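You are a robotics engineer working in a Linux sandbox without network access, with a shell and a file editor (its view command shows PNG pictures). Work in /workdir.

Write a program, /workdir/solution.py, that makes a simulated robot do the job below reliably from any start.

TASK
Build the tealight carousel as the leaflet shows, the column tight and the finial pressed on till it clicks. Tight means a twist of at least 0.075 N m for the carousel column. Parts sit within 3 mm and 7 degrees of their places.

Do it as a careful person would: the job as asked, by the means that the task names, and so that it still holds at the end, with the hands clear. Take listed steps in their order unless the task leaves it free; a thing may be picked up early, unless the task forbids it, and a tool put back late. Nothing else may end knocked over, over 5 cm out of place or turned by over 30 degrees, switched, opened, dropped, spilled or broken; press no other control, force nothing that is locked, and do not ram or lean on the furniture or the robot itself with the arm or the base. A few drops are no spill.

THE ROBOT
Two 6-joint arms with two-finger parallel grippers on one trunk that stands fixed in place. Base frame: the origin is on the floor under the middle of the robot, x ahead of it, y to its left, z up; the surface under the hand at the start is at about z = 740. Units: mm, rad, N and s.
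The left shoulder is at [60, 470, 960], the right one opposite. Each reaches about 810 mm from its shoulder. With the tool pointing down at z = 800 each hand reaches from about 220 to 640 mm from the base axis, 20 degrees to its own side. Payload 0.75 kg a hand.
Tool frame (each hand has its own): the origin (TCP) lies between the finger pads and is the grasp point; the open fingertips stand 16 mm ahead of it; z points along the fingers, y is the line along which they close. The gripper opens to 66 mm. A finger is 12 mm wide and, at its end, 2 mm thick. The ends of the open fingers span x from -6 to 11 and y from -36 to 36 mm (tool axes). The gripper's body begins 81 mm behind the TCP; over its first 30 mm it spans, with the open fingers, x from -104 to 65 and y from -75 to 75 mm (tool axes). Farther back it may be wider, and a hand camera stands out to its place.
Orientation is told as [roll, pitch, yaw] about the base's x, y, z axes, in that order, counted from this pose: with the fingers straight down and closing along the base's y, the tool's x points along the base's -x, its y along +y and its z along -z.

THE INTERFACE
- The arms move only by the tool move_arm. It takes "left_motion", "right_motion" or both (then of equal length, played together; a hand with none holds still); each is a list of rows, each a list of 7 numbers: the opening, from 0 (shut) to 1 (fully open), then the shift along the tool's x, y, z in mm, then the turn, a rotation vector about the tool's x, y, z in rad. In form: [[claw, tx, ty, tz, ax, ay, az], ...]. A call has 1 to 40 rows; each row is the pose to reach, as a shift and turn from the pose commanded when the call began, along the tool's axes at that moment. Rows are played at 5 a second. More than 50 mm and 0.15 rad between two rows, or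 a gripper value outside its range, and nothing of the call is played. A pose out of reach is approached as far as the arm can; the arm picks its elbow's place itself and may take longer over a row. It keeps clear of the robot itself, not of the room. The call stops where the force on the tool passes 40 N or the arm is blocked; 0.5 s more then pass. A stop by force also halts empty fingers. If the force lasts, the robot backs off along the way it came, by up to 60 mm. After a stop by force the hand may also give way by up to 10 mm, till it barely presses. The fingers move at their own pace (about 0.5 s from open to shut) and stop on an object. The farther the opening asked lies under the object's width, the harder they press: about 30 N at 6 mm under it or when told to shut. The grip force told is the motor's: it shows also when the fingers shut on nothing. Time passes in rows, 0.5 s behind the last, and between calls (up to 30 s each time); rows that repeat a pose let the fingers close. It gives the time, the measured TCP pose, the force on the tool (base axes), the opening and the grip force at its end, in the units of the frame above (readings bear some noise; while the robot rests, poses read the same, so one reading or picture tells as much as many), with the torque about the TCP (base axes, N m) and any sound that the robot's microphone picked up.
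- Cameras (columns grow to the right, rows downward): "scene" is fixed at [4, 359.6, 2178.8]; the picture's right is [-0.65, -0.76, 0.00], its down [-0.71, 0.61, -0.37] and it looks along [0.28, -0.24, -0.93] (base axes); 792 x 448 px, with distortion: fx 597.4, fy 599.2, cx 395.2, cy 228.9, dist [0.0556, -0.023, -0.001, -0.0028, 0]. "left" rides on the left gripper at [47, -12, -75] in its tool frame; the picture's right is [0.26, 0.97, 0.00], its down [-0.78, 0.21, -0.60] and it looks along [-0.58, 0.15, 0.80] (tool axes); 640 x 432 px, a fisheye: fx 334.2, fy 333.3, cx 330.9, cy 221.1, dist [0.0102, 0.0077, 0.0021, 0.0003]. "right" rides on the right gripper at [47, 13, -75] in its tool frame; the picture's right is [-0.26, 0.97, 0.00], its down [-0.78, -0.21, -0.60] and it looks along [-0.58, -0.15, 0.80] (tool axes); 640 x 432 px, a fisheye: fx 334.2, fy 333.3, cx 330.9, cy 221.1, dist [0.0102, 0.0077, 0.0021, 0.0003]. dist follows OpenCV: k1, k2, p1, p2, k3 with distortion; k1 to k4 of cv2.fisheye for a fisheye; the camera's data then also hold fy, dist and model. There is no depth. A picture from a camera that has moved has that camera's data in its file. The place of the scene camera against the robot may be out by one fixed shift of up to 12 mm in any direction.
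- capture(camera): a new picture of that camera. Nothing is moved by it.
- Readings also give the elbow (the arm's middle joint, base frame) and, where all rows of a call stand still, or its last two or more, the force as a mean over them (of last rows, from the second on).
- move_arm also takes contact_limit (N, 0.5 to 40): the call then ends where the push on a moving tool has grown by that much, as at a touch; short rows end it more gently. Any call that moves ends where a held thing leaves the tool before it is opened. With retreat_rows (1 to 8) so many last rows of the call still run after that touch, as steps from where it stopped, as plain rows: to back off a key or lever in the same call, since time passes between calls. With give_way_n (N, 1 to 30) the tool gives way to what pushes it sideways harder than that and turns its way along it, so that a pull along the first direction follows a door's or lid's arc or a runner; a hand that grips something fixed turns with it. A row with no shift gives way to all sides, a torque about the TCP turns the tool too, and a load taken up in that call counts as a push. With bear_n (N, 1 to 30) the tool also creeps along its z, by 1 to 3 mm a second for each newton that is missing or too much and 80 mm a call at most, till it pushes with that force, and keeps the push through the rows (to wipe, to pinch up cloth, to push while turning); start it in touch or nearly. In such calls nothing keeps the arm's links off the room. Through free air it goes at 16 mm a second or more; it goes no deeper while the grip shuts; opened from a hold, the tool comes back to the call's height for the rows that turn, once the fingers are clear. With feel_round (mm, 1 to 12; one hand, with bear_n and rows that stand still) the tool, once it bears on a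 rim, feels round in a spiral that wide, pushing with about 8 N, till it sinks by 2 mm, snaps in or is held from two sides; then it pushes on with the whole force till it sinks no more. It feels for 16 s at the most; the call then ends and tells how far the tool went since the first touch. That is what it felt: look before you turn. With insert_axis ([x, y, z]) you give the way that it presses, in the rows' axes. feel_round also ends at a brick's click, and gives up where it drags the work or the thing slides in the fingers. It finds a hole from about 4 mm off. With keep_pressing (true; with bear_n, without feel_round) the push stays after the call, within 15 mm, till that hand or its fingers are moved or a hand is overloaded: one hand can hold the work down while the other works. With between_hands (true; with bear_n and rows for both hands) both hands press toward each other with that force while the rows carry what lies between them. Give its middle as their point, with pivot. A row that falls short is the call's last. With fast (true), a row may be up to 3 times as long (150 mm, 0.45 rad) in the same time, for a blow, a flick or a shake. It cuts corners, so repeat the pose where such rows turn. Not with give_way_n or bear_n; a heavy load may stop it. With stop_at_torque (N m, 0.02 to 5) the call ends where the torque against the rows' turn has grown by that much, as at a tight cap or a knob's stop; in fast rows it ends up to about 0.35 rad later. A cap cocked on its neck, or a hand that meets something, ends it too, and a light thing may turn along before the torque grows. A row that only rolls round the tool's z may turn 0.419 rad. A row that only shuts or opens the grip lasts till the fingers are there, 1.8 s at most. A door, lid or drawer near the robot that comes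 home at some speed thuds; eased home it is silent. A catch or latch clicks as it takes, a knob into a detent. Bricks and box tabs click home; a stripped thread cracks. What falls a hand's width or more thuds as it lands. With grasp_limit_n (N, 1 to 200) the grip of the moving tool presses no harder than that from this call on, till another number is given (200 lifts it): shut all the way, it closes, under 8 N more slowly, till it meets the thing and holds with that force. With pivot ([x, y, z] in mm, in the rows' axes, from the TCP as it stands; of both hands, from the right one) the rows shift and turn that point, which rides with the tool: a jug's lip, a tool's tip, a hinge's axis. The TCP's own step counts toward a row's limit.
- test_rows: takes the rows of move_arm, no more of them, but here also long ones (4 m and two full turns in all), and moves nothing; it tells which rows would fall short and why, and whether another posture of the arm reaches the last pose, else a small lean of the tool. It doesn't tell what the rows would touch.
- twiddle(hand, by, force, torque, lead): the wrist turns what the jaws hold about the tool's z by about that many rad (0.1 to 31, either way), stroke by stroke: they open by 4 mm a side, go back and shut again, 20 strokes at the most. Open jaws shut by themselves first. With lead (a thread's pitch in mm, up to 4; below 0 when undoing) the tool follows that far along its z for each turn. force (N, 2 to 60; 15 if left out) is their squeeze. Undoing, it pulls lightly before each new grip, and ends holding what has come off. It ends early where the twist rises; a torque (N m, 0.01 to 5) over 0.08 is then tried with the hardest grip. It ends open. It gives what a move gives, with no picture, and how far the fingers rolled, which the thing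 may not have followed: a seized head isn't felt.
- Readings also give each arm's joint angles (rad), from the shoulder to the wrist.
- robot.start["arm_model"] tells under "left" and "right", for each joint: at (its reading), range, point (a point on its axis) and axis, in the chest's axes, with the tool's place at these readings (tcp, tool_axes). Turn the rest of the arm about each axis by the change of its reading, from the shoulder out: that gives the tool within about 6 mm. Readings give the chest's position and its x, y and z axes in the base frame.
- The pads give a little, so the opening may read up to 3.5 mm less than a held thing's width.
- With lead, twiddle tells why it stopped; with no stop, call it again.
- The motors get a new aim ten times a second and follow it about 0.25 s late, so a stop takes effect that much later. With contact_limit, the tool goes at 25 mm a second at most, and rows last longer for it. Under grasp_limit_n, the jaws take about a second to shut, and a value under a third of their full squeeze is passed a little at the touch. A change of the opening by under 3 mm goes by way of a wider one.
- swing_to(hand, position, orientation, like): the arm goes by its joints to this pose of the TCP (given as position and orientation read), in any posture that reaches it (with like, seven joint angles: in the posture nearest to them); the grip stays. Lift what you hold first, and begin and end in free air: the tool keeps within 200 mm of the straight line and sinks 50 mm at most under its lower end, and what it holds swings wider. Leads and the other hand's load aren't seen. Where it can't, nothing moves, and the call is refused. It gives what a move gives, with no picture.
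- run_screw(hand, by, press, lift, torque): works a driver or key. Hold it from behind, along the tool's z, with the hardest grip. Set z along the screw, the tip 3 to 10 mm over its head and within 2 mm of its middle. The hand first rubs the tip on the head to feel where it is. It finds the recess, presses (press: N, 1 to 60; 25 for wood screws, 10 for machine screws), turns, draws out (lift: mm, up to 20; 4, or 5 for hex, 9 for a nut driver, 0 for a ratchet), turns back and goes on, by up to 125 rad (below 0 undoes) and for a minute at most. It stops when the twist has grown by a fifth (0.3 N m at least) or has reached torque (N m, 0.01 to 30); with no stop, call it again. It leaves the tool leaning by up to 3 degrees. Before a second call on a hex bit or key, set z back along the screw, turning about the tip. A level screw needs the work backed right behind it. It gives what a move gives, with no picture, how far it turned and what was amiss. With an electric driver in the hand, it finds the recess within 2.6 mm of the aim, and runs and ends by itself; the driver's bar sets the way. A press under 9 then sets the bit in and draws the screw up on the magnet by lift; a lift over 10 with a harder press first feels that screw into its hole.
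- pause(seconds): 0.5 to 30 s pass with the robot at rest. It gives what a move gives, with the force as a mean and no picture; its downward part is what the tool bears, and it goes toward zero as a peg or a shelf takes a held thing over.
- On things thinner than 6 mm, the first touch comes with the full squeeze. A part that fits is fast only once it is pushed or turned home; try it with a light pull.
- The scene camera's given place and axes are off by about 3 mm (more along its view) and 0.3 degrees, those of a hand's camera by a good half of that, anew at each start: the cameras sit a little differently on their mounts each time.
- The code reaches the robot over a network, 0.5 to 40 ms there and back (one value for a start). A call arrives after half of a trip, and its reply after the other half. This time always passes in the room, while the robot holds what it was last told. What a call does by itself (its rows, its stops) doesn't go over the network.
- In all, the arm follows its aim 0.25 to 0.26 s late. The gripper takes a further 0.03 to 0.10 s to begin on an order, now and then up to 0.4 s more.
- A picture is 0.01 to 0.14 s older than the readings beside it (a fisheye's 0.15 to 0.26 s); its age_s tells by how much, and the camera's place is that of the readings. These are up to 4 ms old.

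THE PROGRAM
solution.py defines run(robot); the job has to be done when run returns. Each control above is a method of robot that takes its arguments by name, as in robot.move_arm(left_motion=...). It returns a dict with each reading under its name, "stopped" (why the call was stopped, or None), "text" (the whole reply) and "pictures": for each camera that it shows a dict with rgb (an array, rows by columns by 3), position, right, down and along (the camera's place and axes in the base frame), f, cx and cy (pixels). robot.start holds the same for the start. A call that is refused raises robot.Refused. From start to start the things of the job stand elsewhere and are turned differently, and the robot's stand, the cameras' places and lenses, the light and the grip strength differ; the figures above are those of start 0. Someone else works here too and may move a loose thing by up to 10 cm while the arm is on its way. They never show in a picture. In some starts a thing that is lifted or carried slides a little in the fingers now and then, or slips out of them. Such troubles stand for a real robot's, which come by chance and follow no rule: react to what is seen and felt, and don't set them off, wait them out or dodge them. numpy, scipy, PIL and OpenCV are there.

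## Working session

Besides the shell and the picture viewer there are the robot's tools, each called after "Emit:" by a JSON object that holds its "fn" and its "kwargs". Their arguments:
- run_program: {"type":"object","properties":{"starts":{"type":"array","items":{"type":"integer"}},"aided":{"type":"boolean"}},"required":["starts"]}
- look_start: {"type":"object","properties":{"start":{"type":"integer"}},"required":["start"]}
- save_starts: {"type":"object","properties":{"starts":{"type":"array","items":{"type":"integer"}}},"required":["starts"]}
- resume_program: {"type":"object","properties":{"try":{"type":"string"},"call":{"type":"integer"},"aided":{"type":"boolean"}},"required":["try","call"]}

Start 0 reads:
time_s: 0.0
left_position: [299.1, 190.5, 1094.4]
left_orientation: [0.017, 0.014, -0.002]
left_contact_force: [-0.5, 0.5, 0.0]
left_wrist_torque: [0.01, -0.01, 0.01]
left_gripper_width: 66.1
left_grasp_force: 0.0
left_joint angles: [0.864, 0.051, 0.0, 1.395, 0.0, 1.719, 0.86]
left_elbow: [111.5, 413.3, 1256.3]
right_position: [332.0, -118.3, 1016.9]
right_orientation: [-0.018, 0.014, 0.005]
right_contact_force: [0.9, 0.4, 1.4]
right_wrist_torque: [0.06, -0.01, -0.03]
right_gripper_width: 66.0
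right_grasp_force: 0.0
right_joint angles: [0.911, 0.314, 0.0, 1.292, 0.002, 1.559, 0.906]
right_elbow: [154.8, -352.6, 1226.3]
chest position: [0.1, 0.1, 959.9]
chest axes: [[1.0, 0.0, 0.0], [0.0, 1.0, 0.0], [0.0, 0.0, 1.0]]
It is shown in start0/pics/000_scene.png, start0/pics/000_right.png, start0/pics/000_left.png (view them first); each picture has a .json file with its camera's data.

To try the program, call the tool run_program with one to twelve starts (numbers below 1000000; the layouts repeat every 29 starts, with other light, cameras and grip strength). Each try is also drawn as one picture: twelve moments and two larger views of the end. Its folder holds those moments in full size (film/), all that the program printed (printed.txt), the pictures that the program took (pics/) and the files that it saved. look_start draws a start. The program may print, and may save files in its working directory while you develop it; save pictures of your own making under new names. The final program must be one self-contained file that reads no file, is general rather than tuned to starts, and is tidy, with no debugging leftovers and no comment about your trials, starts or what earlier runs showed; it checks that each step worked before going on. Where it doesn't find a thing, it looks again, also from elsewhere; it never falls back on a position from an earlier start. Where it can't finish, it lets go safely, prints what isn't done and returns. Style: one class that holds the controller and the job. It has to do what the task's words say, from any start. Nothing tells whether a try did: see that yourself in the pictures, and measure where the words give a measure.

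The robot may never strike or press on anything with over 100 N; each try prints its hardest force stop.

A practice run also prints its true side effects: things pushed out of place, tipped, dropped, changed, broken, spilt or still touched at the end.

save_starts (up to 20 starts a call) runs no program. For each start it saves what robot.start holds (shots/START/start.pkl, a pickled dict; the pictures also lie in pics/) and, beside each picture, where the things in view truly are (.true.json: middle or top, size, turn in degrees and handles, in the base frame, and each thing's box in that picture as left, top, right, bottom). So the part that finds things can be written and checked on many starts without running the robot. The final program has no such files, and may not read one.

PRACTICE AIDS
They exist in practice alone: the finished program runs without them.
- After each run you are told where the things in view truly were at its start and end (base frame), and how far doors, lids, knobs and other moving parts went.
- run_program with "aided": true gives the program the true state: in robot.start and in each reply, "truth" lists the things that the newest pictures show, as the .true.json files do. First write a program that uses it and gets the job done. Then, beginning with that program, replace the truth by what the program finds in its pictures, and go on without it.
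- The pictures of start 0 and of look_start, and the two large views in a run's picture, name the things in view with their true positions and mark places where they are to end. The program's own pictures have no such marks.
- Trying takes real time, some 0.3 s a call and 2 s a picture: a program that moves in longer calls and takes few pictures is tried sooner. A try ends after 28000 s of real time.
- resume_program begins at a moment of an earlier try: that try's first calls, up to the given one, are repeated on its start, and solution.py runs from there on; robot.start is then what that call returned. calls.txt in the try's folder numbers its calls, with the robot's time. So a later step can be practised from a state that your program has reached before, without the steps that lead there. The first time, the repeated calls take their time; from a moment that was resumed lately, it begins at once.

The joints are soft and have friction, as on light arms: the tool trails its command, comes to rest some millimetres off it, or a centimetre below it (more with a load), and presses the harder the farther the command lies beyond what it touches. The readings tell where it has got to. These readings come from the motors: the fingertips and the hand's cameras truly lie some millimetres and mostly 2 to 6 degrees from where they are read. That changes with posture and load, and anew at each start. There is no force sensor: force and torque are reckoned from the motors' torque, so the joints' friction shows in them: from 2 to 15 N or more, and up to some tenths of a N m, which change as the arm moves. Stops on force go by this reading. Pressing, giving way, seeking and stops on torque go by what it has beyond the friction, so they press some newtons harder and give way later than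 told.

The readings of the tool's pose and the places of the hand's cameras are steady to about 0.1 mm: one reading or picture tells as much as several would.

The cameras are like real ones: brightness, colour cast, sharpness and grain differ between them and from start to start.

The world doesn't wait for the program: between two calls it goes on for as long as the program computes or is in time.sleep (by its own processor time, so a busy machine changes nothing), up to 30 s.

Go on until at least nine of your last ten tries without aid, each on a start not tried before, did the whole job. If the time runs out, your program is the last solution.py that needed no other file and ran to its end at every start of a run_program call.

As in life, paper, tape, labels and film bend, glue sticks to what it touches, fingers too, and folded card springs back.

```bash
cd /workdir; ls -laR . | head -50; cat start0/pics/*.json; nproc; free -g; python3 -c "import cv2, scipy, numpy; print(cv2.__version__, scipy.__version__, numpy.__version__)"; pip list 2>/dev/null
```

```text
.:
total 16
drwxr-xr-x  4 agent agent 4096 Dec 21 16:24 .
drwxr-xr-x 22 root  root  4096 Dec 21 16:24 ..
drwxr-xr-x  2 agent agent 4096 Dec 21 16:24 pics
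drwxr-xr-x  3 agent agent 4096 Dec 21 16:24 start0

./pics:
total 8
drwxr-xr-x 2 agent agent 4096 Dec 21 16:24 .
drwxr-xr-x 4 agent agent 4096 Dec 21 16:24 ..

./start0:
total 12
drwxr-xr-x 3 agent agent 4096 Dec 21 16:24 .
drwxr-xr-x 4 agent agent 4096 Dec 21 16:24 ..
drwxr-xr-x 2 agent agent 4096 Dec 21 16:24 pics

./start0/pics:
total 1236
drwxr-xr-x 2 agent agent   4096 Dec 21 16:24 .
drwxr-xr-x 3 agent agent   4096 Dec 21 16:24 ..
-rw-r--r-- 1 agent agent    270 Jan  1  1970 000_left.json
-rw-r--r-- 1 agent agent 381581 Jan  1  1970 000_left.png
-rw-r--r-- 1 agent agent    272 Jan  1  1970 000_right.json
-rw-r--r-- 1 agent agent 388979 Jan  1  1970 000_right.png
-rw-r--r-- 1 agent agent    273 Jan  1  1970 000_scene.json
-rw-r--r-- 1 agent agent 469138 Jan  1  1970 000_scene.png
{"position": [252.2, 177.5, 1170.1], "right": [-0.2528, 0.9674, 0.0202], "down": [0.785, 0.1928, 0.5887], "along": [0.5657, 0.1647, -0.8081], "f": 334.2, "cx": 330.9, "cy": 221.1, "fy": 333.3, "dist": [0.0102, 0.0077, 0.0021, 0.0003], "model": "fisheye", "age_s": 0.193}{"position": [286.6, -104.4, 1093.6], "right": [0.252, 0.9675, -0.0201], "down": [0.7855, -0.1923, 0.5883], "along": [0.5653, -0.1641, -0.8085], "f": 334.2, "cx": 330.9, "cy": 221.1, "fy": 333.3, "dist": [0.0102, 0.0077, 0.0021, 0.0003], "model": "fisheye", "age_s": 0.21}{"position": [4.0, 359.6, 2178.8], "right": [-0.6507, -0.7593, 0.0], "down": [-0.7066, 0.6055, -0.3662], "along": [0.2781, -0.2383, -0.9305], "f": 597.4, "cx": 395.2, "cy": 228.9, "fy": 599.2, "dist": [0.0556, -0.023, -0.001, -0.0028, 0], "model": "radial", "age_s": 0.022}2
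               total        used        free      shared  buff/cache   available
Mem:               3           0           3           0           0           3
Swap:              0           0           0
4.12.0 1.16.1 2.3.5
```

View /workdir/start0/pics/000_scene.png

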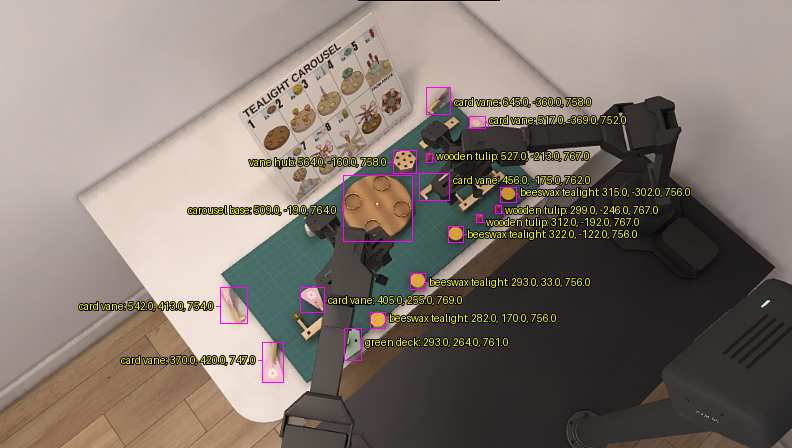

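View /workdir/start0/pics/000_right.png

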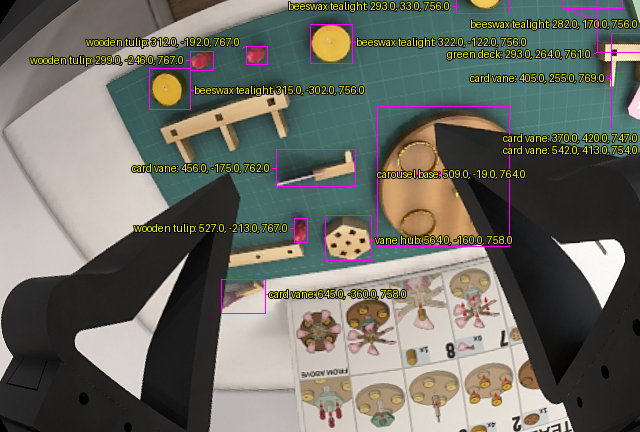

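View /workdir/start0/pics/000_left.png

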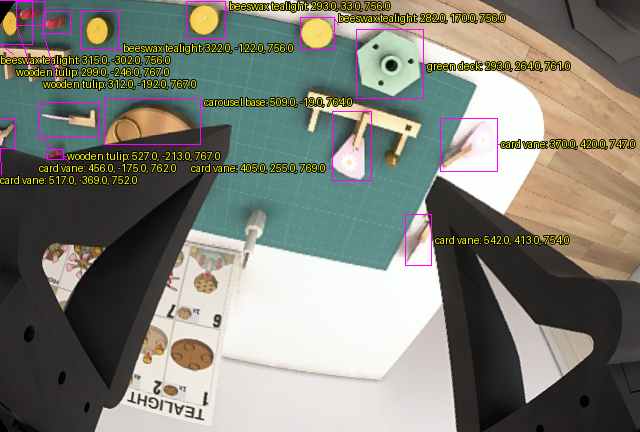

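Emit:
{"fn": "save_starts", "kwargs": {"starts": [0,1,2,3,4,5,6,7,8,9,10,11,12,13,14,15,16,17,18,19]}}

```text
shots/0: start.pkl, pics/000_scene.true.json, pics/000_right.true.json, pics/000_left.true.json
shots/1: start.pkl, pics/000_scene.true.json, pics/000_right.true.json, pics/000_left.true.json
shots/2: start.pkl, pics/000_scene.true.json, pics/000_right.true.json, pics/000_left.true.json
shots/3: start.pkl, pics/000_scene.true.json, pics/000_right.true.json, pics/000_left.true.json
shots/4: start.pkl, pics/000_scene.true.json, pics/000_right.true.json, pics/000_left.true.json
shots/5: start.pkl, pics/000_scene.true.json, pics/000_right.true.json, pics/000_left.true.json
shots/6: start.pkl, pics/000_scene.true.json, pics/000_right.true.json, pics/000_left.true.json
shots/7: start.pkl, pics/000_scene.true.json, pics/000_right.true.json, pics/000_left.true.json
shots/8: start.pkl, pics/000_scene.true.json, pics/000_right.true.json, pics/000_left.true.json
shots/9: start.pkl, pics/000_scene.true.json, pics/000_right.true.json, pics/000_left.true.json
shots/10: start.pkl, pics/000_scene.true.json, pics/000_right.true.json, pics/000_left.true.json
shots/11: start.pkl, pics/000_scene.true.json, pics/000_right.true.json, pics/000_left.true.json
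shots/12: start.pkl, pics/000_scene.true.json, pics/000_right.true.json, pics/000_left.true.json
shots/13: start.pkl, pics/000_scene.true.json, pics/000_right.true.json, pics/000_left.true.json
shots/14: start.pkl, pics/000_scene.true.json, pics/000_right.true.json, pics/000_left.true.json
shots/15: start.pkl, pics/000_scene.true.json, pics/000_right.true.json, pics/000_left.true.json
shots/16: start.pkl, pics/000_scene.true.json, pics/000_right.true.json, pics/000_left.true.json
shots/17: start.pkl, pics/000_scene.true.json, pics/000_right.true.json, pics/000_left.true.json
shots/18: start.pkl, pics/000_scene.true.json, pics/000_right.true.json, pics/000_left.true.json
shots/19: start.pkl, pics/000_scene.true.json, pics/000_right.true.json, pics/000_left.true.json
```

Emit:
{"fn": "look_start", "kwargs": {"start": 1}}

```text
time_s: 0.0
left_position: [334.5, 115.6, 1048.4]
left_orientation: [0.018, 0.011, 0.0]
left_contact_force: [-0.6, -0.1, 0.9]
left_wrist_torque: [0.0, -0.01, 0.02]
left_gripper_width: 65.8
left_grasp_force: 0.1
left_joint angles: [0.913, 0.33, 0.0, 1.162, -0.002, 1.67, 0.911]
left_elbow: [154.0, 347.3, 1225.1]
right_position: [393.7, -134.6, 963.4]
right_orientation: [-0.016, 0.016, 0.005]
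right_contact_force: [0.1, 0.3, 0.1]
right_wrist_torque: [0.01, 0.03, -0.01]
right_gripper_width: 66.1
right_grasp_force: 0.1
right_joint angles: [0.787, 0.436, 0.0, 1.279, 0.0, 1.447, 0.782]
right_elbow: [191.3, -343.9, 1206.6]
chest position: [0.0, -0.0, 959.9]
chest axes: [[1.0, 0.0004, 0.0], [-0.0004, 1.0, 0.0], [0.0, 0.0, 1.0]]
pictures: runs/002_start1/pics/000_scene.png, runs/002_start1/pics/000_right.png, runs/002_start1/pics/000_left.png
```

```bash
cd /workdir; ls -la shots/0 shots/0/pics; cat shots/0/pics/000_scene.true.json; echo; cat shots/0/pics/000_left.true.json; echo; python3 -c "
import pickle
s=pickle.load(open('shots/0/start.pkl','rb'))
for k,v in s.items():
    if k=='pictures':
        for c,p in v.items(): print(c,{a:(b if a!='rgb' else b.shape) for a,b in p.items()})
    else: print(k,repr(v))
"
```

```text
shots/0:
total 2680
drwxr-xr-x  3 agent agent    4096 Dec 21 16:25 .
drwxr-xr-x 22 agent agent    4096 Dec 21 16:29 ..
drwxr-xr-x  2 agent agent    4096 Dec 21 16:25 pics
-rw-r--r--  1 agent agent 2728339 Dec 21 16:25 start.pkl

shots/0/pics:
total 1228
drwxr-xr-x 2 agent agent   4096 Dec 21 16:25 .
drwxr-xr-x 3 agent agent   4096 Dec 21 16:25 ..
-rw-r--r-- 1 agent agent    270 Jan  1  1970 000_left.json
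-rw-r--r-- 1 agent agent 372905 Jan  1  1970 000_left.png
-rw-r--r-- 1 agent agent   2684 Jan  1  1970 000_left.true.json
-rw-r--r-- 1 agent agent    272 Jan  1  1970 000_right.json
-rw-r--r-- 1 agent agent 377551 Jan  1  1970 000_right.png
-rw-r--r-- 1 agent agent   2729 Jan  1  1970 000_right.true.json
-rw-r--r-- 1 agent agent    273 Jan  1  1970 000_scene.json
-rw-r--r-- 1 agent agent 463305 Jan  1  1970 000_scene.png
-rw-r--r-- 1 agent agent   2771 Jan  1  1970 000_scene.true.json
{"time_s": 0.0, "things": [{"name": "beeswax tealight", "centre": [293.0, 33.0, 756.0], "size": [38.0, 38.0, 17.0], "yaw": 152.0, "tilt": 0, "foot_top_z": [748.0, 765.0], "box": [410, 273, 425, 289]}, {"name": "beeswax tealight", "centre": [282.0, 170.0, 756.0], "size": [38.0, 38.0, 17.0], "yaw": 135.0, "tilt": 0, "foot_top_z": [748.0, 765.0], "box": [370, 312, 385, 328]}, {"name": "beeswax tealight", "centre": [322.0, -122.0, 756.0], "size": [38.0, 38.0, 17.0], "yaw": -161.0, "tilt": 0, "foot_top_z": [748.0, 765.0], "box": [448, 226, 463, 242]}, {"name": "beeswax tealight", "centre": [315.0, -302.0, 756.0], "size": [38.0, 38.0, 17.0], "yaw": -165.0, "tilt": 0, "foot_top_z": [748.0, 765.0], "box": [500, 187, 516, 202]}, {"name": "carousel base", "centre": [509.0, -19.0, 764.0], "size": [180.0, 180.0, 33.0], "yaw": 175.0, "tilt": 0, "foot_top_z": [748.0, 781.0], "box": [343, 175, 412, 241]}, {"name": "green deck", "centre": [293.0, 264.0, 761.0], "size": [74.0, 85.0, 26.0], "yaw": -4.0, "tilt": 0, "foot_top_z": [748.0, 774.0], "box": [344, 328, 361, 360]}, {"name": "wooden tulip", "centre": [527.0, -213.0, 767.0], "size": [15.0, 15.0, 39.0], "yaw": -109.0, "tilt": 0, "foot_top_z": [748.0, 787.0], "box": [426, 153, 432, 162]}, {"name": "wooden tulip", "centre": [299.0, -246.0, 767.0], "size":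 [15.0, 15.0, 39.0], "yaw": 76.0, "tilt": 0, "foot_top_z": [748.0, 787.0], "box": [495, 205, 501, 213]}, {"name": "wooden tulip", "centre": [312.0, -192.0, 767.0], "size": [15.0, 15.0, 39.0], "yaw": -148.0, "tilt": 0, "foot_top_z": [748.0, 787.0], "box": [476, 214, 482, 222]}, {"name": "vane hub", "centre": [564.0, -160.0, 758.0], "size": [54.0, 62.0, 20.0], "yaw": -90.0, "tilt": 0, "foot_top_z": [748.0, 768.0], "box": [393, 150, 416, 173]}, {"name": "card vane", "centre": [370.0, 420.0, 747.0], "size": [91.0, 45.0, 33.0], "yaw": 138.0, "tilt": 34, "foot_top_z": [712.0, 782.0], "box": [262, 342, 283, 382]}, {"name": "card vane", "centre": [405.0, 255.0, 769.0], "size": [91.0, 45.0, 33.0], "yaw": 0.0, "tilt": 0, "foot_top_z": [752.0, 785.0], "box": [300, 287, 324, 312]}, {"name": "card vane", "centre": [542.0, 413.0, 754.0], "size": [91.0, 45.0, 33.0], "yaw": -13.0, "tilt": 88, "foot_top_z": [721.0, 786.0], "box": [220, 287, 247, 323]}, {"name": "card vane", "centre": [456.0, -175.0, 762.0], "size": [91.0, 45.0, 33.0], "yaw": -95.0, "tilt": 88, "foot_top_z": [729.0, 794.0], "box": [419, 173, 449, 200]}, {"name": "card vane", "centre": [645.0, -360.0, 758.0], "size": [91.0, 45.0, 33.0], "yaw": -86.0, "tilt": 110, "foot_top_z": [721.0, 795.0], "box": [426, 87, 450, 114]}, {"name": "card vane", "centre": [517.0, -369.0, 752.0], "size": [91.0, 45.0, 33.0], "yaw": -67.0, "tilt": 27, "foot_top_z": [716.0, 788.0], "box": [469, 116, 485, 128]}]}
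{"time_s": 0.0, "things": [{"name": "beeswax tealight", "centre": [293.0, 33.0, 756.0], "size": [38.0, 38.0, 17.0], "yaw": 152.0, "tilt": 0, "foot_top_z": [748.0, 765.0], "box": [186, 1, 225, 38]}, {"name": "beeswax tealight", "centre": [282.0, 170.0, 756.0], "size": [38.0, 38.0, 17.0], "yaw": 135.0, "tilt": 0, "foot_top_z": [748.0, 765.0], "box": [300, 17, 334, 49]}, {"name": "beeswax tealight", "centre": [322.0, -122.0, 756.0], "size": [38.0, 38.0, 17.0], "yaw": -161.0, "tilt": 0, "foot_top_z": [748.0, 765.0], "box": [80, 11, 119, 49]}, {"name": "beeswax tealight", "centre": [315.0, -302.0, 756.0], "size": [38.0, 38.0, 17.0], "yaw": -165.0, "tilt": 0, "foot_top_z": [748.0, 765.0], "box": [-6, 0, 32, 44]}, {"name": "carousel base", "centre": [509.0, -19.0, 764.0], "size": [180.0, 180.0, 33.0], "yaw": 175.0, "tilt": 0, "foot_top_z": [748.0, 781.0], "box": [104, 98, 200, 144]}, {"name": "green deck", "centre": [293.0, 264.0, 761.0], "size": [74.0, 85.0, 26.0], "yaw": -4.0, "tilt": 0, "foot_top_z": [748.0, 774.0], "box": [356, 29, 423, 98]}, {"name": "wooden tulip", "centre": [527.0, -213.0, 767.0], "size": [15.0, 15.0, 39.0], "yaw": -109.0, "tilt": 0, "foot_top_z": [748.0, 787.0], "box": [47, 149, 63, 159]}, {"name": "wooden tulip", "centre": [299.0, -246.0, 767.0], "size": [15.0, 15.0, 39.0], "yaw": 76.0, "tilt": 0, "foot_top_z": [748.0, 787.0], "box": [16, 1, 45, 25]}, {"name": "wooden tulip", "centre": [312.0, -192.0, 767.0], "size": [15.0, 15.0, 39.0], "yaw": -148.0, "tilt": 0, "foot_top_z": [748.0, 787.0], "box": [43, 11, 70, 33]}, {"name": "vane hub", "centre": [564.0, -160.0, 758.0], "size": [54.0, 62.0, 20.0], "yaw": -90.0, "tilt": 0, "foot_top_z": [748.0, 768.0]}, {"name": "card vane", "centre": [370.0, 420.0, 747.0], "size": [91.0, 45.0, 33.0], "yaw": 138.0, "tilt":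 34, "foot_top_z": [712.0, 782.0], "box": [440, 118, 497, 171]}, {"name": "card vane", "centre": [405.0, 255.0, 769.0], "size": [91.0, 45.0, 33.0], "yaw": 0.0, "tilt": 0, "foot_top_z": [752.0, 785.0], "box": [332, 111, 371, 180]}, {"name": "card vane", "centre": [542.0, 413.0, 754.0], "size": [91.0, 45.0, 33.0], "yaw": -13.0, "tilt": 88, "foot_top_z": [721.0, 786.0], "box": [405, 214, 431, 265]}, {"name": "card vane", "centre": [456.0, -175.0, 762.0], "size": [91.0, 45.0, 33.0], "yaw": -95.0, "tilt": 88, "foot_top_z": [729.0, 794.0], "box": [39, 102, 99, 137]}, {"name": "card vane", "centre": [645.0, -360.0, 758.0], "size": [91.0, 45.0, 33.0], "yaw": -86.0, "tilt": 110, "foot_top_z": [721.0, 795.0]}, {"name": "card vane", "centre": [517.0, -369.0, 752.0], "size": [91.0, 45.0, 33.0], "yaw": -67.0, "tilt": 27, "foot_top_z": [716.0, 788.0], "box": [-12, 119, 15, 148]}]}
stopped None
text 'time_s: 0.0\nleft_position: [299.1, 190.5, 1094.4]\nleft_orientation: [0.017, 0.014, -0.002]\nleft_contact_force: [-0.5, 0.5, 0.0]\nleft_wrist_torque: [0.01, -0.01, 0.01]\nleft_gripper_width: 66.1\nleft_grasp_force: 0.0\nleft_joint angles: [0.864, 0.051, 0.0, 1.395, 0.0, 1.719, 0.86]\nleft_elbow: [111.5, 413.3, 1256.3]\nright_position: [332.0, -118.3, 1016.9]\nright_orientation: [-0.018, 0.014, 0.005]\nright_contact_force: [0.9, 0.4, 1.4]\nright_wrist_torque: [0.06, -0.01, -0.03]\nright_gripper_width: 66.0\nright_grasp_force: 0.0\nright_joint angles: [0.911, 0.314, 0.0, 1.292, 0.002, 1.559, 0.906]\nright_elbow: [154.8, -352.6, 1226.3]\nchest position: [0.1, 0.1, 959.9]\nchest axes: [[1.0, 0.0, 0.0], [0.0, 1.0, 0.0], [0.0, 0.0, 1.0]]'
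time_s 0.0
left_position [299.1, 190.5, 1094.4]
left_orientation [0.017, 0.014, -0.002]
left_contact_force [-0.5, 0.5, 0.0]
left_wrist_torque [0.01, -0.01, 0.01]
left_gripper_width 66.1
left_grasp_force 0.0
left_joint angles [0.864, 0.051, 0.0, 1.395, 0.0, 1.719, 0.86]
left_elbow [111.5, 413.3, 1256.3]
right_position [332.0, -118.3, 1016.9]
right_orientation [-0.018, 0.014, 0.005]
right_contact_force [0.9, 0.4, 1.4]
right_wrist_torque [0.06, -0.01, -0.03]
right_gripper_width 66.0
right_grasp_force 0.0
right_joint angles [0.911, 0.314, 0.0, 1.292, 0.002, 1.559, 0.906]
right_elbow [154.8, -352.6, 1226.3]
chest position [0.1, 0.1, 959.9]
chest axes [[1.0, 0.0, 0.0], [0.0, 1.0, 0.0], [0.0, 0.0, 1.0]]
scene {'position': array([   4. ,  359.6, 2178.8]), 'right': array([-0.6507, -0.7593,  0.    ]), 'down': array([-0.7066,  0.6055, -0.3662]), 'along': array([ 0.2781, -0.2383, -0.9305]), 'f': 597.4, 'cx': 395.2, 'cy': 228.9, 'fy': 599.2, 'dist': array([ 0.0556, -0.023 , -0.001 , -0.0028,  0.    ]), 'model': 'radial', 'age_s': 0.022, 'rgb': (448, 792, 3)}
right {'position': array([ 286.6, -104.4, 1093.6]), 'right': array([ 0.252 ,  0.9675, -0.0201]), 'down': array([ 0.7855, -0.1923,  0.5883]), 'along': array([ 0.5653, -0.1641, -0.8085]), 'f': 334.2, 'cx': 330.9, 'cy': 221.1, 'fy': 333.3, 'dist': array([0.0102, 0.0077, 0.0021, 0.0003]), 'model': 'fisheye', 'age_s': 0.21, 'rgb': (432, 640, 3)}
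left {'position': array([ 252.2,  177.5, 1170.1]), 'right': array([-0.2528,  0.9674,  0.0202]), 'down': array([0.785 , 0.1928, 0.5887]), 'along': array([ 0.5657,  0.1647, -0.8081]), 'f': 334.2, 'cx': 330.9, 'cy': 221.1, 'fy': 333.3, 'dist': array([0.0102, 0.0077, 0.0021, 0.0003]), 'model': 'fisheye', 'age_s': 0.193, 'rgb': (432, 640, 3)}
arm_model {'left': {'at': [0.86376, 0.05061, 0.0, 1.39452, 0.0, 1.71863, 0.86045], 'range': [[-3.05433, 3.05433], [-1.81514, 1.22173], [0.0, 0.0], [0.03491, 3.10669], [-3.05433, 3.05433], [-1.8326, 2.19911], [-3.05433, 3.05433]], 'point': [[60.0, 470.0, -48.0], [60.0, 470.0, 0.0], [60.0, 470.0, 0.0], [108.5, 413.2, 296.6], [237.4, 262.4, 321.7], [301.8, 186.9, 334.2], [300.3, 188.7, 229.5]], 'axis': [[0.0, 0.0, -1.0], [0.7603, 0.6496, 0.0], [0.0, 0.0, 0.0], [0.7603, 0.6496, 0.0], [-0.6444, 0.7543, -0.1253], [0.7603, 0.6496, 0.0], [0.0144, -0.0169, 0.9998]], 'slides': [False, False, False, False, False, False, False], 'tcp': [299.0, 190.3, 134.5], 'tool_axes': [[-0.9999, 0.0025, 0.0136], [0.0027, 0.9999, 0.0168], [-0.0136, 0.0169, -0.9998]]}, 'right': {'at': [0.91193, 0.31416, 0.0, 1.29102, 0.00122, 1.5591, 0.90635], 'range': [[-3.05433, 3.05433], [-1.81514, 1.22173], [0.0, 0.0], [0.03491, 3.10669], [-3.05433, 3.05433], [-1.8326, 2.19911], [-3.05433, 3.05433]], 'point': [[60.0, -470.0, -48.1], [60.0, -470.0, 0.0], [60.0, -470.0, 0.0], [151.4, -351.9, 266.9], [273.8, -193.9, 260.0], [335.0, -114.9, 256.6], [333.5, -116.7, 151.9]], 'axis': [[0.0, 0.0, 1.0], [-0.7906, 0.6123, 0.0], [0.0, 0.0, 0.0], [-0.7906, 0.6123, 0.0], [0.6119, 0.7902, -0.0344], [-0.7906, 0.6123, 0.0012], [-0.0148, -0.0172, -0.9997]], 'slides': [False, False, False, False, False, False, False], 'tcp': [332.1, -118.3, 56.9], 'tool_axes': [[-0.9999, -0.0045, 0.0141], [-0.0048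, 0.9998, -0.0171], [-0.014, -0.0172, -0.9998]]}}
```

View /workdir/runs/002_start1/pics/000_scene.png

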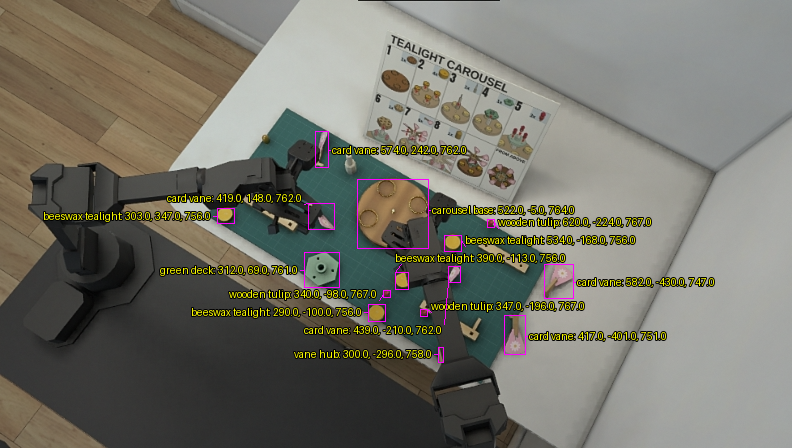

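```bash
cd /workdir; python3 -c "
import json,glob
for s in range(20):
    th={}
    for c in ['scene','left','right']:
        for t in json.load(open(f'shots/{s}/pics/000_{c}.true.json'))['things']:
            th[(t['name'],tuple(t['centre']))]=t
    print('---',s)
    for k,t in sorted(th.items()):
        if s<3 or 'vane' in k[0] and 'card' in k[0] or k[0] not in ('beeswax tealight','wooden tulip'): print(t['name'],t['centre'],t['size'] if s<2 else '',t['yaw'],t['tilt'],t['foot_top_z'] if s<2 else '',{a:b for a,b in t.items() if a not in ('name','centre','size','yaw','tilt','foot_top_z','box')} or '')
"
mkdir -p v; python3 -c "
import cv2
im=cv2.imread('shots/1/pics/000_scene.png')
cv2.imwrite('v/a.png',cv2.resize(im[20:220,350:570],None,fx=6,fy=6,interpolation=cv2.INTER_CUBIC))
"
```

```text
--- 0
beeswax tealight [282.0, 170.0, 756.0] [38.0, 38.0, 17.0] 135.0 0 [748.0, 765.0] 
beeswax tealight [293.0, 33.0, 756.0] [38.0, 38.0, 17.0] 152.0 0 [748.0, 765.0] 
beeswax tealight [315.0, -302.0, 756.0] [38.0, 38.0, 17.0] -165.0 0 [748.0, 765.0] 
beeswax tealight [322.0, -122.0, 756.0] [38.0, 38.0, 17.0] -161.0 0 [748.0, 765.0] 
card vane [370.0, 420.0, 747.0] [91.0, 45.0, 33.0] 138.0 34 [712.0, 782.0] 
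card vane [405.0, 255.0, 769.0] [91.0, 45.0, 33.0] 0.0 0 [752.0, 785.0] 
card vane [456.0, -175.0, 762.0] [91.0, 45.0, 33.0] -95.0 88 [729.0, 794.0] 
card vane [517.0, -369.0, 752.0] [91.0, 45.0, 33.0] -67.0 27 [716.0, 788.0] 
card vane [542.0, 413.0, 754.0] [91.0, 45.0, 33.0] -13.0 88 [721.0, 786.0] 
card vane [645.0, -360.0, 758.0] [91.0, 45.0, 33.0] -86.0 110 [721.0, 795.0] 
carousel base [509.0, -19.0, 764.0] [180.0, 180.0, 33.0] 175.0 0 [748.0, 781.0] 
green deck [293.0, 264.0, 761.0] [74.0, 85.0, 26.0] -4.0 0 [748.0, 774.0] 
vane hub [564.0, -160.0, 758.0] [54.0, 62.0, 20.0] -90.0 0 [748.0, 768.0] 
wooden tulip [299.0, -246.0, 767.0] [15.0, 15.0, 39.0] 76.0 0 [748.0, 787.0] 
wooden tulip [312.0, -192.0, 767.0] [15.0, 15.0, 39.0] -148.0 0 [748.0, 787.0] 
wooden tulip [527.0, -213.0, 767.0] [15.0, 15.0, 39.0] -109.0 0 [748.0, 787.0] 
--- 1
beeswax tealight [290.0, -100.0, 756.0] [38.0, 38.0, 17.0] -22.0 0 [748.0, 765.0] 
beeswax tealight [303.0, 347.0, 756.0] [38.0, 38.0, 17.0] -65.0 0 [748.0, 765.0] 
beeswax tealight [390.0, -113.0, 756.0] [38.0, 38.0, 17.0] 65.0 0 [748.0, 765.0] 
beeswax tealight [534.0, -168.0, 756.0] [38.0, 38.0, 17.0] -168.0 0 [748.0, 765.0] 
card vane [400.0, 360.0, 763.0] [91.0, 45.0, 33.0] -143.0 3 [743.0, 782.0] 
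card vane [417.0, -401.0, 751.0] [91.0, 45.0, 33.0] -151.0 37 [713.0, 790.0] 
card vane [419.0, 148.0, 762.0] [91.0, 45.0, 33.0] -116.0 88 [729.0, 794.0] 
card vane [439.0, -210.0, 762.0] [91.0, 45.0, 33.0] -2.0 88 [729.0, 794.0] 
card vane [574.0, 242.0, 762.0] [91.0, 45.0, 33.0] 15.0 88 [729.0, 794.0] 
card vane [582.0, -430.0, 747.0] [91.0, 45.0, 33.0] -12.0 34 [712.0, 782.0] 
carousel base [522.0, -5.0, 764.0] [180.0, 180.0, 33.0] -178.0 0 [748.0, 781.0] 
green deck [312.0, 69.0, 761.0] [74.0, 85.0, 26.0] 172.0 0 [748.0, 774.0] 
vane hub [300.0, -296.0, 758.0] [54.0, 62.0, 20.0] 126.0 0 [748.0, 768.0] 
wooden tulip [340.0, -98.0, 767.0] [15.0, 15.0, 39.0] -37.0 0 [748.0, 787.0] 
wooden tulip [347.0, -196.0, 767.0] [15.0, 15.0, 39.0] 49.0 0 [748.0, 787.0] 
wooden tulip [620.0, -224.0, 767.0] [15.0, 15.0, 39.0] -30.0 0 [748.0, 787.0] 
--- 2
beeswax tealight [325.0, 254.0, 755.0]  124.0 25  
beeswax tealight [344.0, 177.0, 756.0]  -85.0 0  
beeswax tealight [393.0, 52.0, 756.0]  -164.0 0  
beeswax tealight [560.0, -256.0, 756.0]  123.0 0  
card vane [369.0, -189.0, 760.0]  -53.0 7  
card vane [376.0, -53.0, 762.0]  104.0 88  
card vane [455.0, 313.0, 769.0]  0.0 0  
card vane [466.0, 183.0, 762.0]  71.0 88  
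card vane [512.0, 377.0, 755.0]  168.0 34  
card vane [578.0, -412.0, 751.0]  48.0 31  
carousel base [535.0, -2.0, 764.0]  -90.0 0  
green deck [632.0, 403.0, 759.0]  40.0 9  
vane hub [554.0, -147.0, 758.0]  -177.0 0  
wooden tulip [375.0, -379.0, 767.0]  -139.0 0  
wooden tulip [474.0, -366.0, 767.0]  -51.0 0  
wooden tulip [567.0, -306.0, 767.0]  28.0 0  
--- 3
card vane [306.0, 126.0, 752.0]  -23.0 41  
card vane [338.0, -406.0, 755.0]  -105.0 31  
card vane [354.0, 305.0, 751.0]  34.0 37  
card vane [412.0, 113.0, 765.0]  107.0 56  
card vane [427.0, -339.0, 760.0]  95.0 8  
card vane [512.0, -517.0, 747.0]  172.0 33  
carousel base [489.0, -117.0, 764.0]  8.0 0  
green deck [646.0, 179.0, 759.0]  53.0 8  
vane hub [616.0, -405.0, 758.0]  169.0 0  
--- 4
card vane [463.0, 423.0, 750.0]  6.0 138  
card vane [477.0, 278.0, 760.0]  102.0 7  
card vane [489.0, -202.0, 761.0]  152.0 8  
card vane [529.0, -345.0, 755.0]  -110.0 34  
card vane [575.0, 435.0, 750.0]  22.0 138  
card vane [619.0, -445.0, 747.0]  -122.0 34  
carousel base [573.0, -14.0, 764.0]  173.0 0  
green deck [707.0, 309.0, 758.0]  -12.0 7  
vane hub [661.0, -256.0, 758.0]  -3.0 0  
--- 5
card vane [393.0, 347.0, 758.0]  11.0 89  
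card vane [427.0, -416.0, 755.0]  57.0 10  
card vane [455.0, -305.0, 769.0]  0.0 0  
card vane [455.0, 145.0, 769.0]  0.0 0  
card vane [460.0, -204.0, 762.0]  24.0 88  
card vane [508.0, 233.0, 762.0]  1.0 88  
carousel base [515.0, -25.0, 764.0]  -84.0 0  
green deck [569.0, 392.0, 753.0]  142.0 0  
vane hub [531.0, -496.0, 750.0]  -9.0 0  
--- 6
card vane [317.0, 321.0, 752.0]  102.0 27  
card vane [355.0, -438.0, 752.0]  2.0 40  
card vane [405.0, 145.0, 769.0]  0.0 0  
card vane [508.0, -346.0, 762.0]  -108.0 88  
card vane [511.0, -489.0, 747.0]  -49.0 34  
card vane [615.0, 377.0, 747.0]  32.0 34  
carousel base [484.0, -50.0, 764.0]  -90.0 0  
green deck [507.0, 259.0, 761.0]  14.0 0  
vane hub [564.0, -210.0, 758.0]  -90.0 0  
--- 7
card vane [357.0, -317.0, 769.0]  -145.0 0  
card vane [403.0, 192.0, 770.0]  -102.0 7  
card vane [405.0, 315.0, 769.0]  0.0 0  
card vane [481.0, -429.0, 747.0]  -160.0 34  
card vane [516.0, 412.0, 754.0]  -6.0 88  
card vane [639.0, -355.0, 751.0]  -47.0 37  
carousel base [484.0, 0.0, 764.0]  -90.0 0  
green deck [639.0, 349.0, 759.0]  -8.0 10  
vane hub [512.0, -175.0, 758.0]  77.0 0  
--- 8
card vane [293.0, 222.0, 762.0]  85.0 88  
card vane [297.0, -153.0, 752.0]  -47.0 41  
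card vane [324.0, 113.0, 762.0]  88.0 88  
card vane [380.0, -398.0, 753.0]  -19.0 24  
card vane [387.0, 408.0, 751.0]  43.0 37  
card vane [489.0, 420.0, 751.0]  123.0 33  
carousel base [484.0, 0.0, 764.0]  -90.0 0  
green deck [523.0, 274.0, 761.0]  87.0 0  
vane hub [516.0, -325.0, 758.0]  -26.0 0  
--- 9
card vane [302.0, -59.0, 762.0]  79.0 88  
card vane [378.0, 397.0, 751.0]  59.0 37  
card vane [438.0, -228.0, 762.0]  94.0 88  
card vane [444.0, 210.0, 762.0]  164.0 88  
card vane [492.0, -415.0, 751.0]  -73.0 33  
card vane [578.0, 339.0, 762.0]  -135.0 88  
carousel base [484.0, 0.0, 764.0]  -90.0 0  
green deck [554.0, 245.0, 761.0]  -90.0 0  
vane hub [527.0, -219.0, 758.0]  -172.0 0  
--- 10
card vane [325.0, 38.0, 762.0]  -56.0 88  
card vane [354.0, 363.0, 751.0]  126.0 37  
card vane [405.0, 145.0, 769.0]  0.0 0  
card vane [454.0, -226.0, 762.0]  33.0 88  
card vane [456.0, 238.0, 762.0]  -41.0 88  
card vane [614.0, -451.0, 749.0]  177.0 43  
carousel base [484.0, -50.0, 764.0]  -90.0 0  
green deck [554.0, 195.0, 761.0]  -90.0 0  
vane hub [480.0, -415.0, 758.0]  -143.0 0  
--- 11
card vane [340.0, -178.0, 753.0]  143.0 48  
card vane [436.0, 281.0, 761.0]  165.0 7  
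card vane [478.0, 186.0, 755.0]  -11.0 34  
card vane [550.0, 347.0, 751.0]  -167.0 31  
card vane [571.0, -301.0, 755.0]  -125.0 34  
card vane [656.0, -441.0, 752.0]  -101.0 40  
carousel base [570.0, -71.0, 764.0]  -176.0 0  
green deck [685.0, 236.0, 760.0]  -174.0 11  
vane hub [518.0, 91.0, 758.0]  74.0 0  
--- 12
card vane [280.0, 132.0, 758.0]  103.0 89  
card vane [405.0, -315.0, 769.0]  0.0 0  
card vane [405.0, -195.0, 769.0]  0.0 0  
card vane [409.0, 418.0, 747.0]  15.0 34  
card vane [441.0, 172.0, 755.0]  -17.0 34  
card vane [501.0, -249.0, 762.0]  115.0 88  
carousel base [498.0, -31.0, 764.0]  -91.0 0  
green deck [652.0, 312.0, 758.0]  144.0 7  
vane hub [489.0, -455.0, 750.0]  18.0 0  
--- 13
card vane [283.0, 226.0, 753.0]  111.0 53  
card vane [298.0, 358.0, 753.0]  125.0 45  
card vane [452.0, 217.0, 755.0]  48.0 34  
card vane [509.0, -399.0, 751.0]  -32.0 37  
card vane [512.0, -276.0, 762.0]  -98.0 88  
card vane [637.0, -333.0, 751.0]  -151.0 31  
carousel base [484.0, 0.0, 764.0]  -90.0 0  
green deck [451.0, 447.0, 753.0]  175.0 0  
vane hub [508.0, -163.0, 758.0]  167.0 0  
--- 14
card vane [286.0, 72.0, 752.0]  55.0 41  
card vane [322.0, -479.0, 761.0]  145.0 106  
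card vane [405.0, 215.0, 769.0]  0.0 0  
card vane [429.0, 299.0, 751.0]  -137.0 31  
card vane [436.0, -267.0, 762.0]  -16.0 88  
card vane [489.0, -523.0, 751.0]  70.0 31  
carousel base [484.0, -100.0, 764.0]  -90.0 0  
green deck [453.0, 55.0, 761.0]  4.0 0  
vane hub [523.0, -255.0, 758.0]  -2.0 0  
--- 15
card vane [351.0, -84.0, 753.0]  124.0 47  
card vane [393.0, -229.0, 764.0]  -76.0 1  
card vane [479.0, 237.0, 755.0]  -13.0 32  
card vane [544.0, 414.0, 754.0]  -12.0 88  
card vane [708.0, -295.0, 751.0]  -24.0 37  
card vane [716.0, 337.0, 751.0]  -8.0 37  
carousel base [534.0, 0.0, 764.0]  -90.0 0  
green deck [352.0, 301.0, 761.0]  -99.0 0  
vane hub [633.0, -156.0, 758.0]  -116.0 0  
--- 16
card vane [271.0, 182.0, 754.0]  68.0 88  
card vane [286.0, -277.0, 752.0]  -80.0 40  
card vane [334.0, 405.0, 751.0]  116.0 37  
card vane [385.0, -364.0, 753.0]  -120.0 39  
card vane [430.0, 227.0, 762.0]  80.0 88  
card vane [440.0, -157.0, 762.0]  -44.0 88  
carousel base [484.0, 0.0, 764.0]  -90.0 0  
green deck [613.0, 356.0, 761.0]  139.0 0  
vane hub [624.0, -320.0, 758.0]  -169.0 0  
--- 17
card vane [348.0, 300.0, 752.0]  15.0 41  
card vane [374.0, -203.0, 761.0]  -125.0 71  
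card vane [392.0, -305.0, 763.0]  -34.0 28  
card vane [464.0, 153.0, 760.0]  82.0 7  
card vane [519.0, 433.0, 747.0]  40.0 34  
card vane [548.0, -427.0, 749.0]  133.0 45  
carousel base [534.0, 0.0, 764.0]  -90.0 0  
green deck [643.0, 410.0, 758.0]  109.0 8  
vane hub [632.0, -163.0, 758.0]  -52.0 0  
--- 18
card vane [294.0, -292.0, 755.0]  -109.0 34  
card vane [309.0, 342.0, 753.0]  94.0 31  
card vane [407.0, 173.0, 769.0]  0.0 0  
card vane [449.0, 319.0, 762.0]  20.0 88  
card vane [474.0, -183.0, 762.0]  179.0 88  
card vane [630.0, -384.0, 758.0]  -34.0 89  
carousel base [485.0, -22.0, 764.0]  -90.0 0  
green deck [626.0, 373.0, 760.0]  -3.0 10  
vane hub [597.0, -200.0, 758.0]  171.0 0  
--- 19
card vane [278.0, -152.0, 751.0]  57.0 33  
card vane [401.0, 407.0, 751.0]  134.0 37  
card vane [405.0, -195.0, 769.0]  0.0 0  
card vane [405.0, 315.0, 769.0]  0.0 0  
card vane [519.0, 415.0, 747.0]  167.0 34  
card vane [574.0, -416.0, 751.0]  36.0 31  
carousel base [507.0, 7.0, 764.0]  -94.0 0  
green deck [549.0, 270.0, 761.0]  -91.0 0  
vane hub [575.0, -192.0, 758.0]  54.0 0  
```

View /workdir/v/a.png

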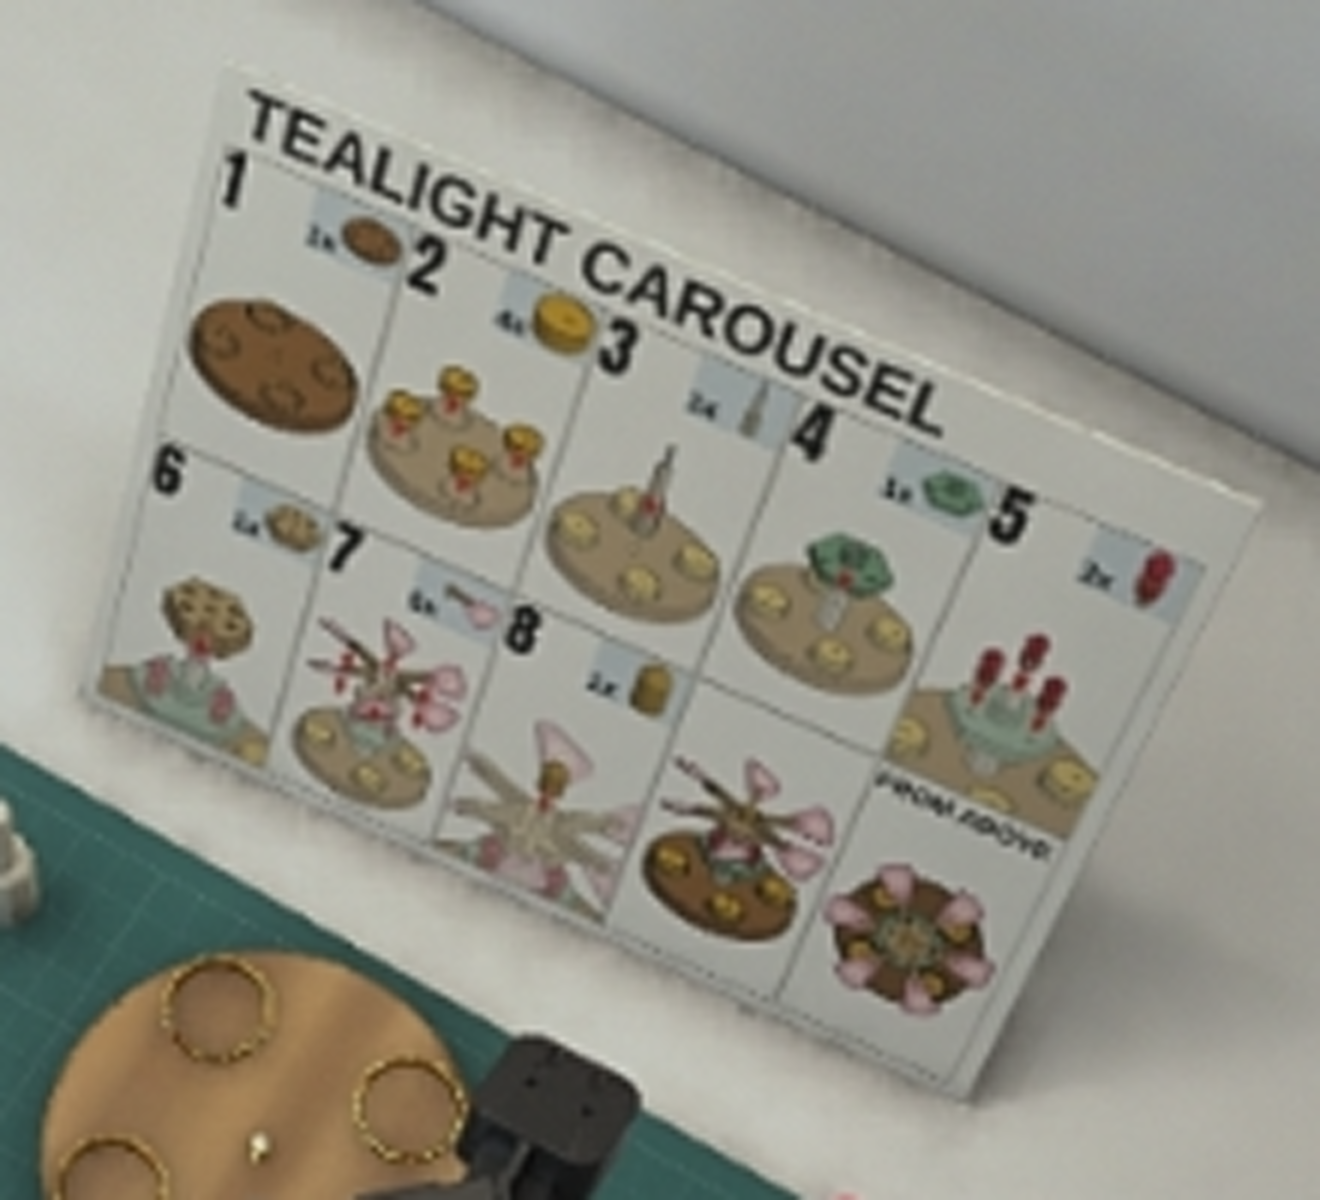

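Emit:
{"fn": "save_starts", "kwargs": {"starts": [20,21,22,23,24,25,26,27,28,29,30,31]}}

```text
shots/20: start.pkl, pics/000_scene.true.json, pics/000_right.true.json, pics/000_left.true.json
shots/21: start.pkl, pics/000_scene.true.json, pics/000_right.true.json, pics/000_left.true.json
shots/22: start.pkl, pics/000_scene.true.json, pics/000_right.true.json, pics/000_left.true.json
shots/23: start.pkl, pics/000_scene.true.json, pics/000_right.true.json, pics/000_left.true.json
shots/24: start.pkl, pics/000_scene.true.json, pics/000_right.true.json, pics/000_left.true.json
shots/25: start.pkl, pics/000_scene.true.json, pics/000_right.true.json, pics/000_left.true.json
shots/26: start.pkl, pics/000_scene.true.json, pics/000_right.true.json, pics/000_left.true.json
shots/27: start.pkl, pics/000_scene.true.json, pics/000_right.true.json, pics/000_left.true.json
shots/28: start.pkl, pics/000_scene.true.json, pics/000_right.true.json, pics/000_left.true.json
shots/29: start.pkl, pics/000_scene.true.json, pics/000_right.true.json, pics/000_left.true.json
shots/30: start.pkl, pics/000_scene.true.json, pics/000_right.true.json, pics/000_left.true.json
shots/31: start.pkl, pics/000_scene.true.json, pics/000_right.true.json, pics/000_left.true.json
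```

```bash
cd /workdir; python3 -c "
import cv2,numpy as np
ims=[cv2.imread(f'shots/{s}/pics/000_scene.png') for s in [2,3,4,5,6,7]]
cv2.imwrite('v/a.png',np.vstack([np.hstack(ims[i:i+2]) for i in (0,2,4)]))
ims=[cv2.imread(f'shots/{s}/pics/000_{c}.png') for s in [1,2,5] for c in ('right','left')]
cv2.imwrite('v/b.png',np.vstack([np.hstack(ims[i:i+2]) for i in (0,2,4)]))
"
```

```text
(no output)
```

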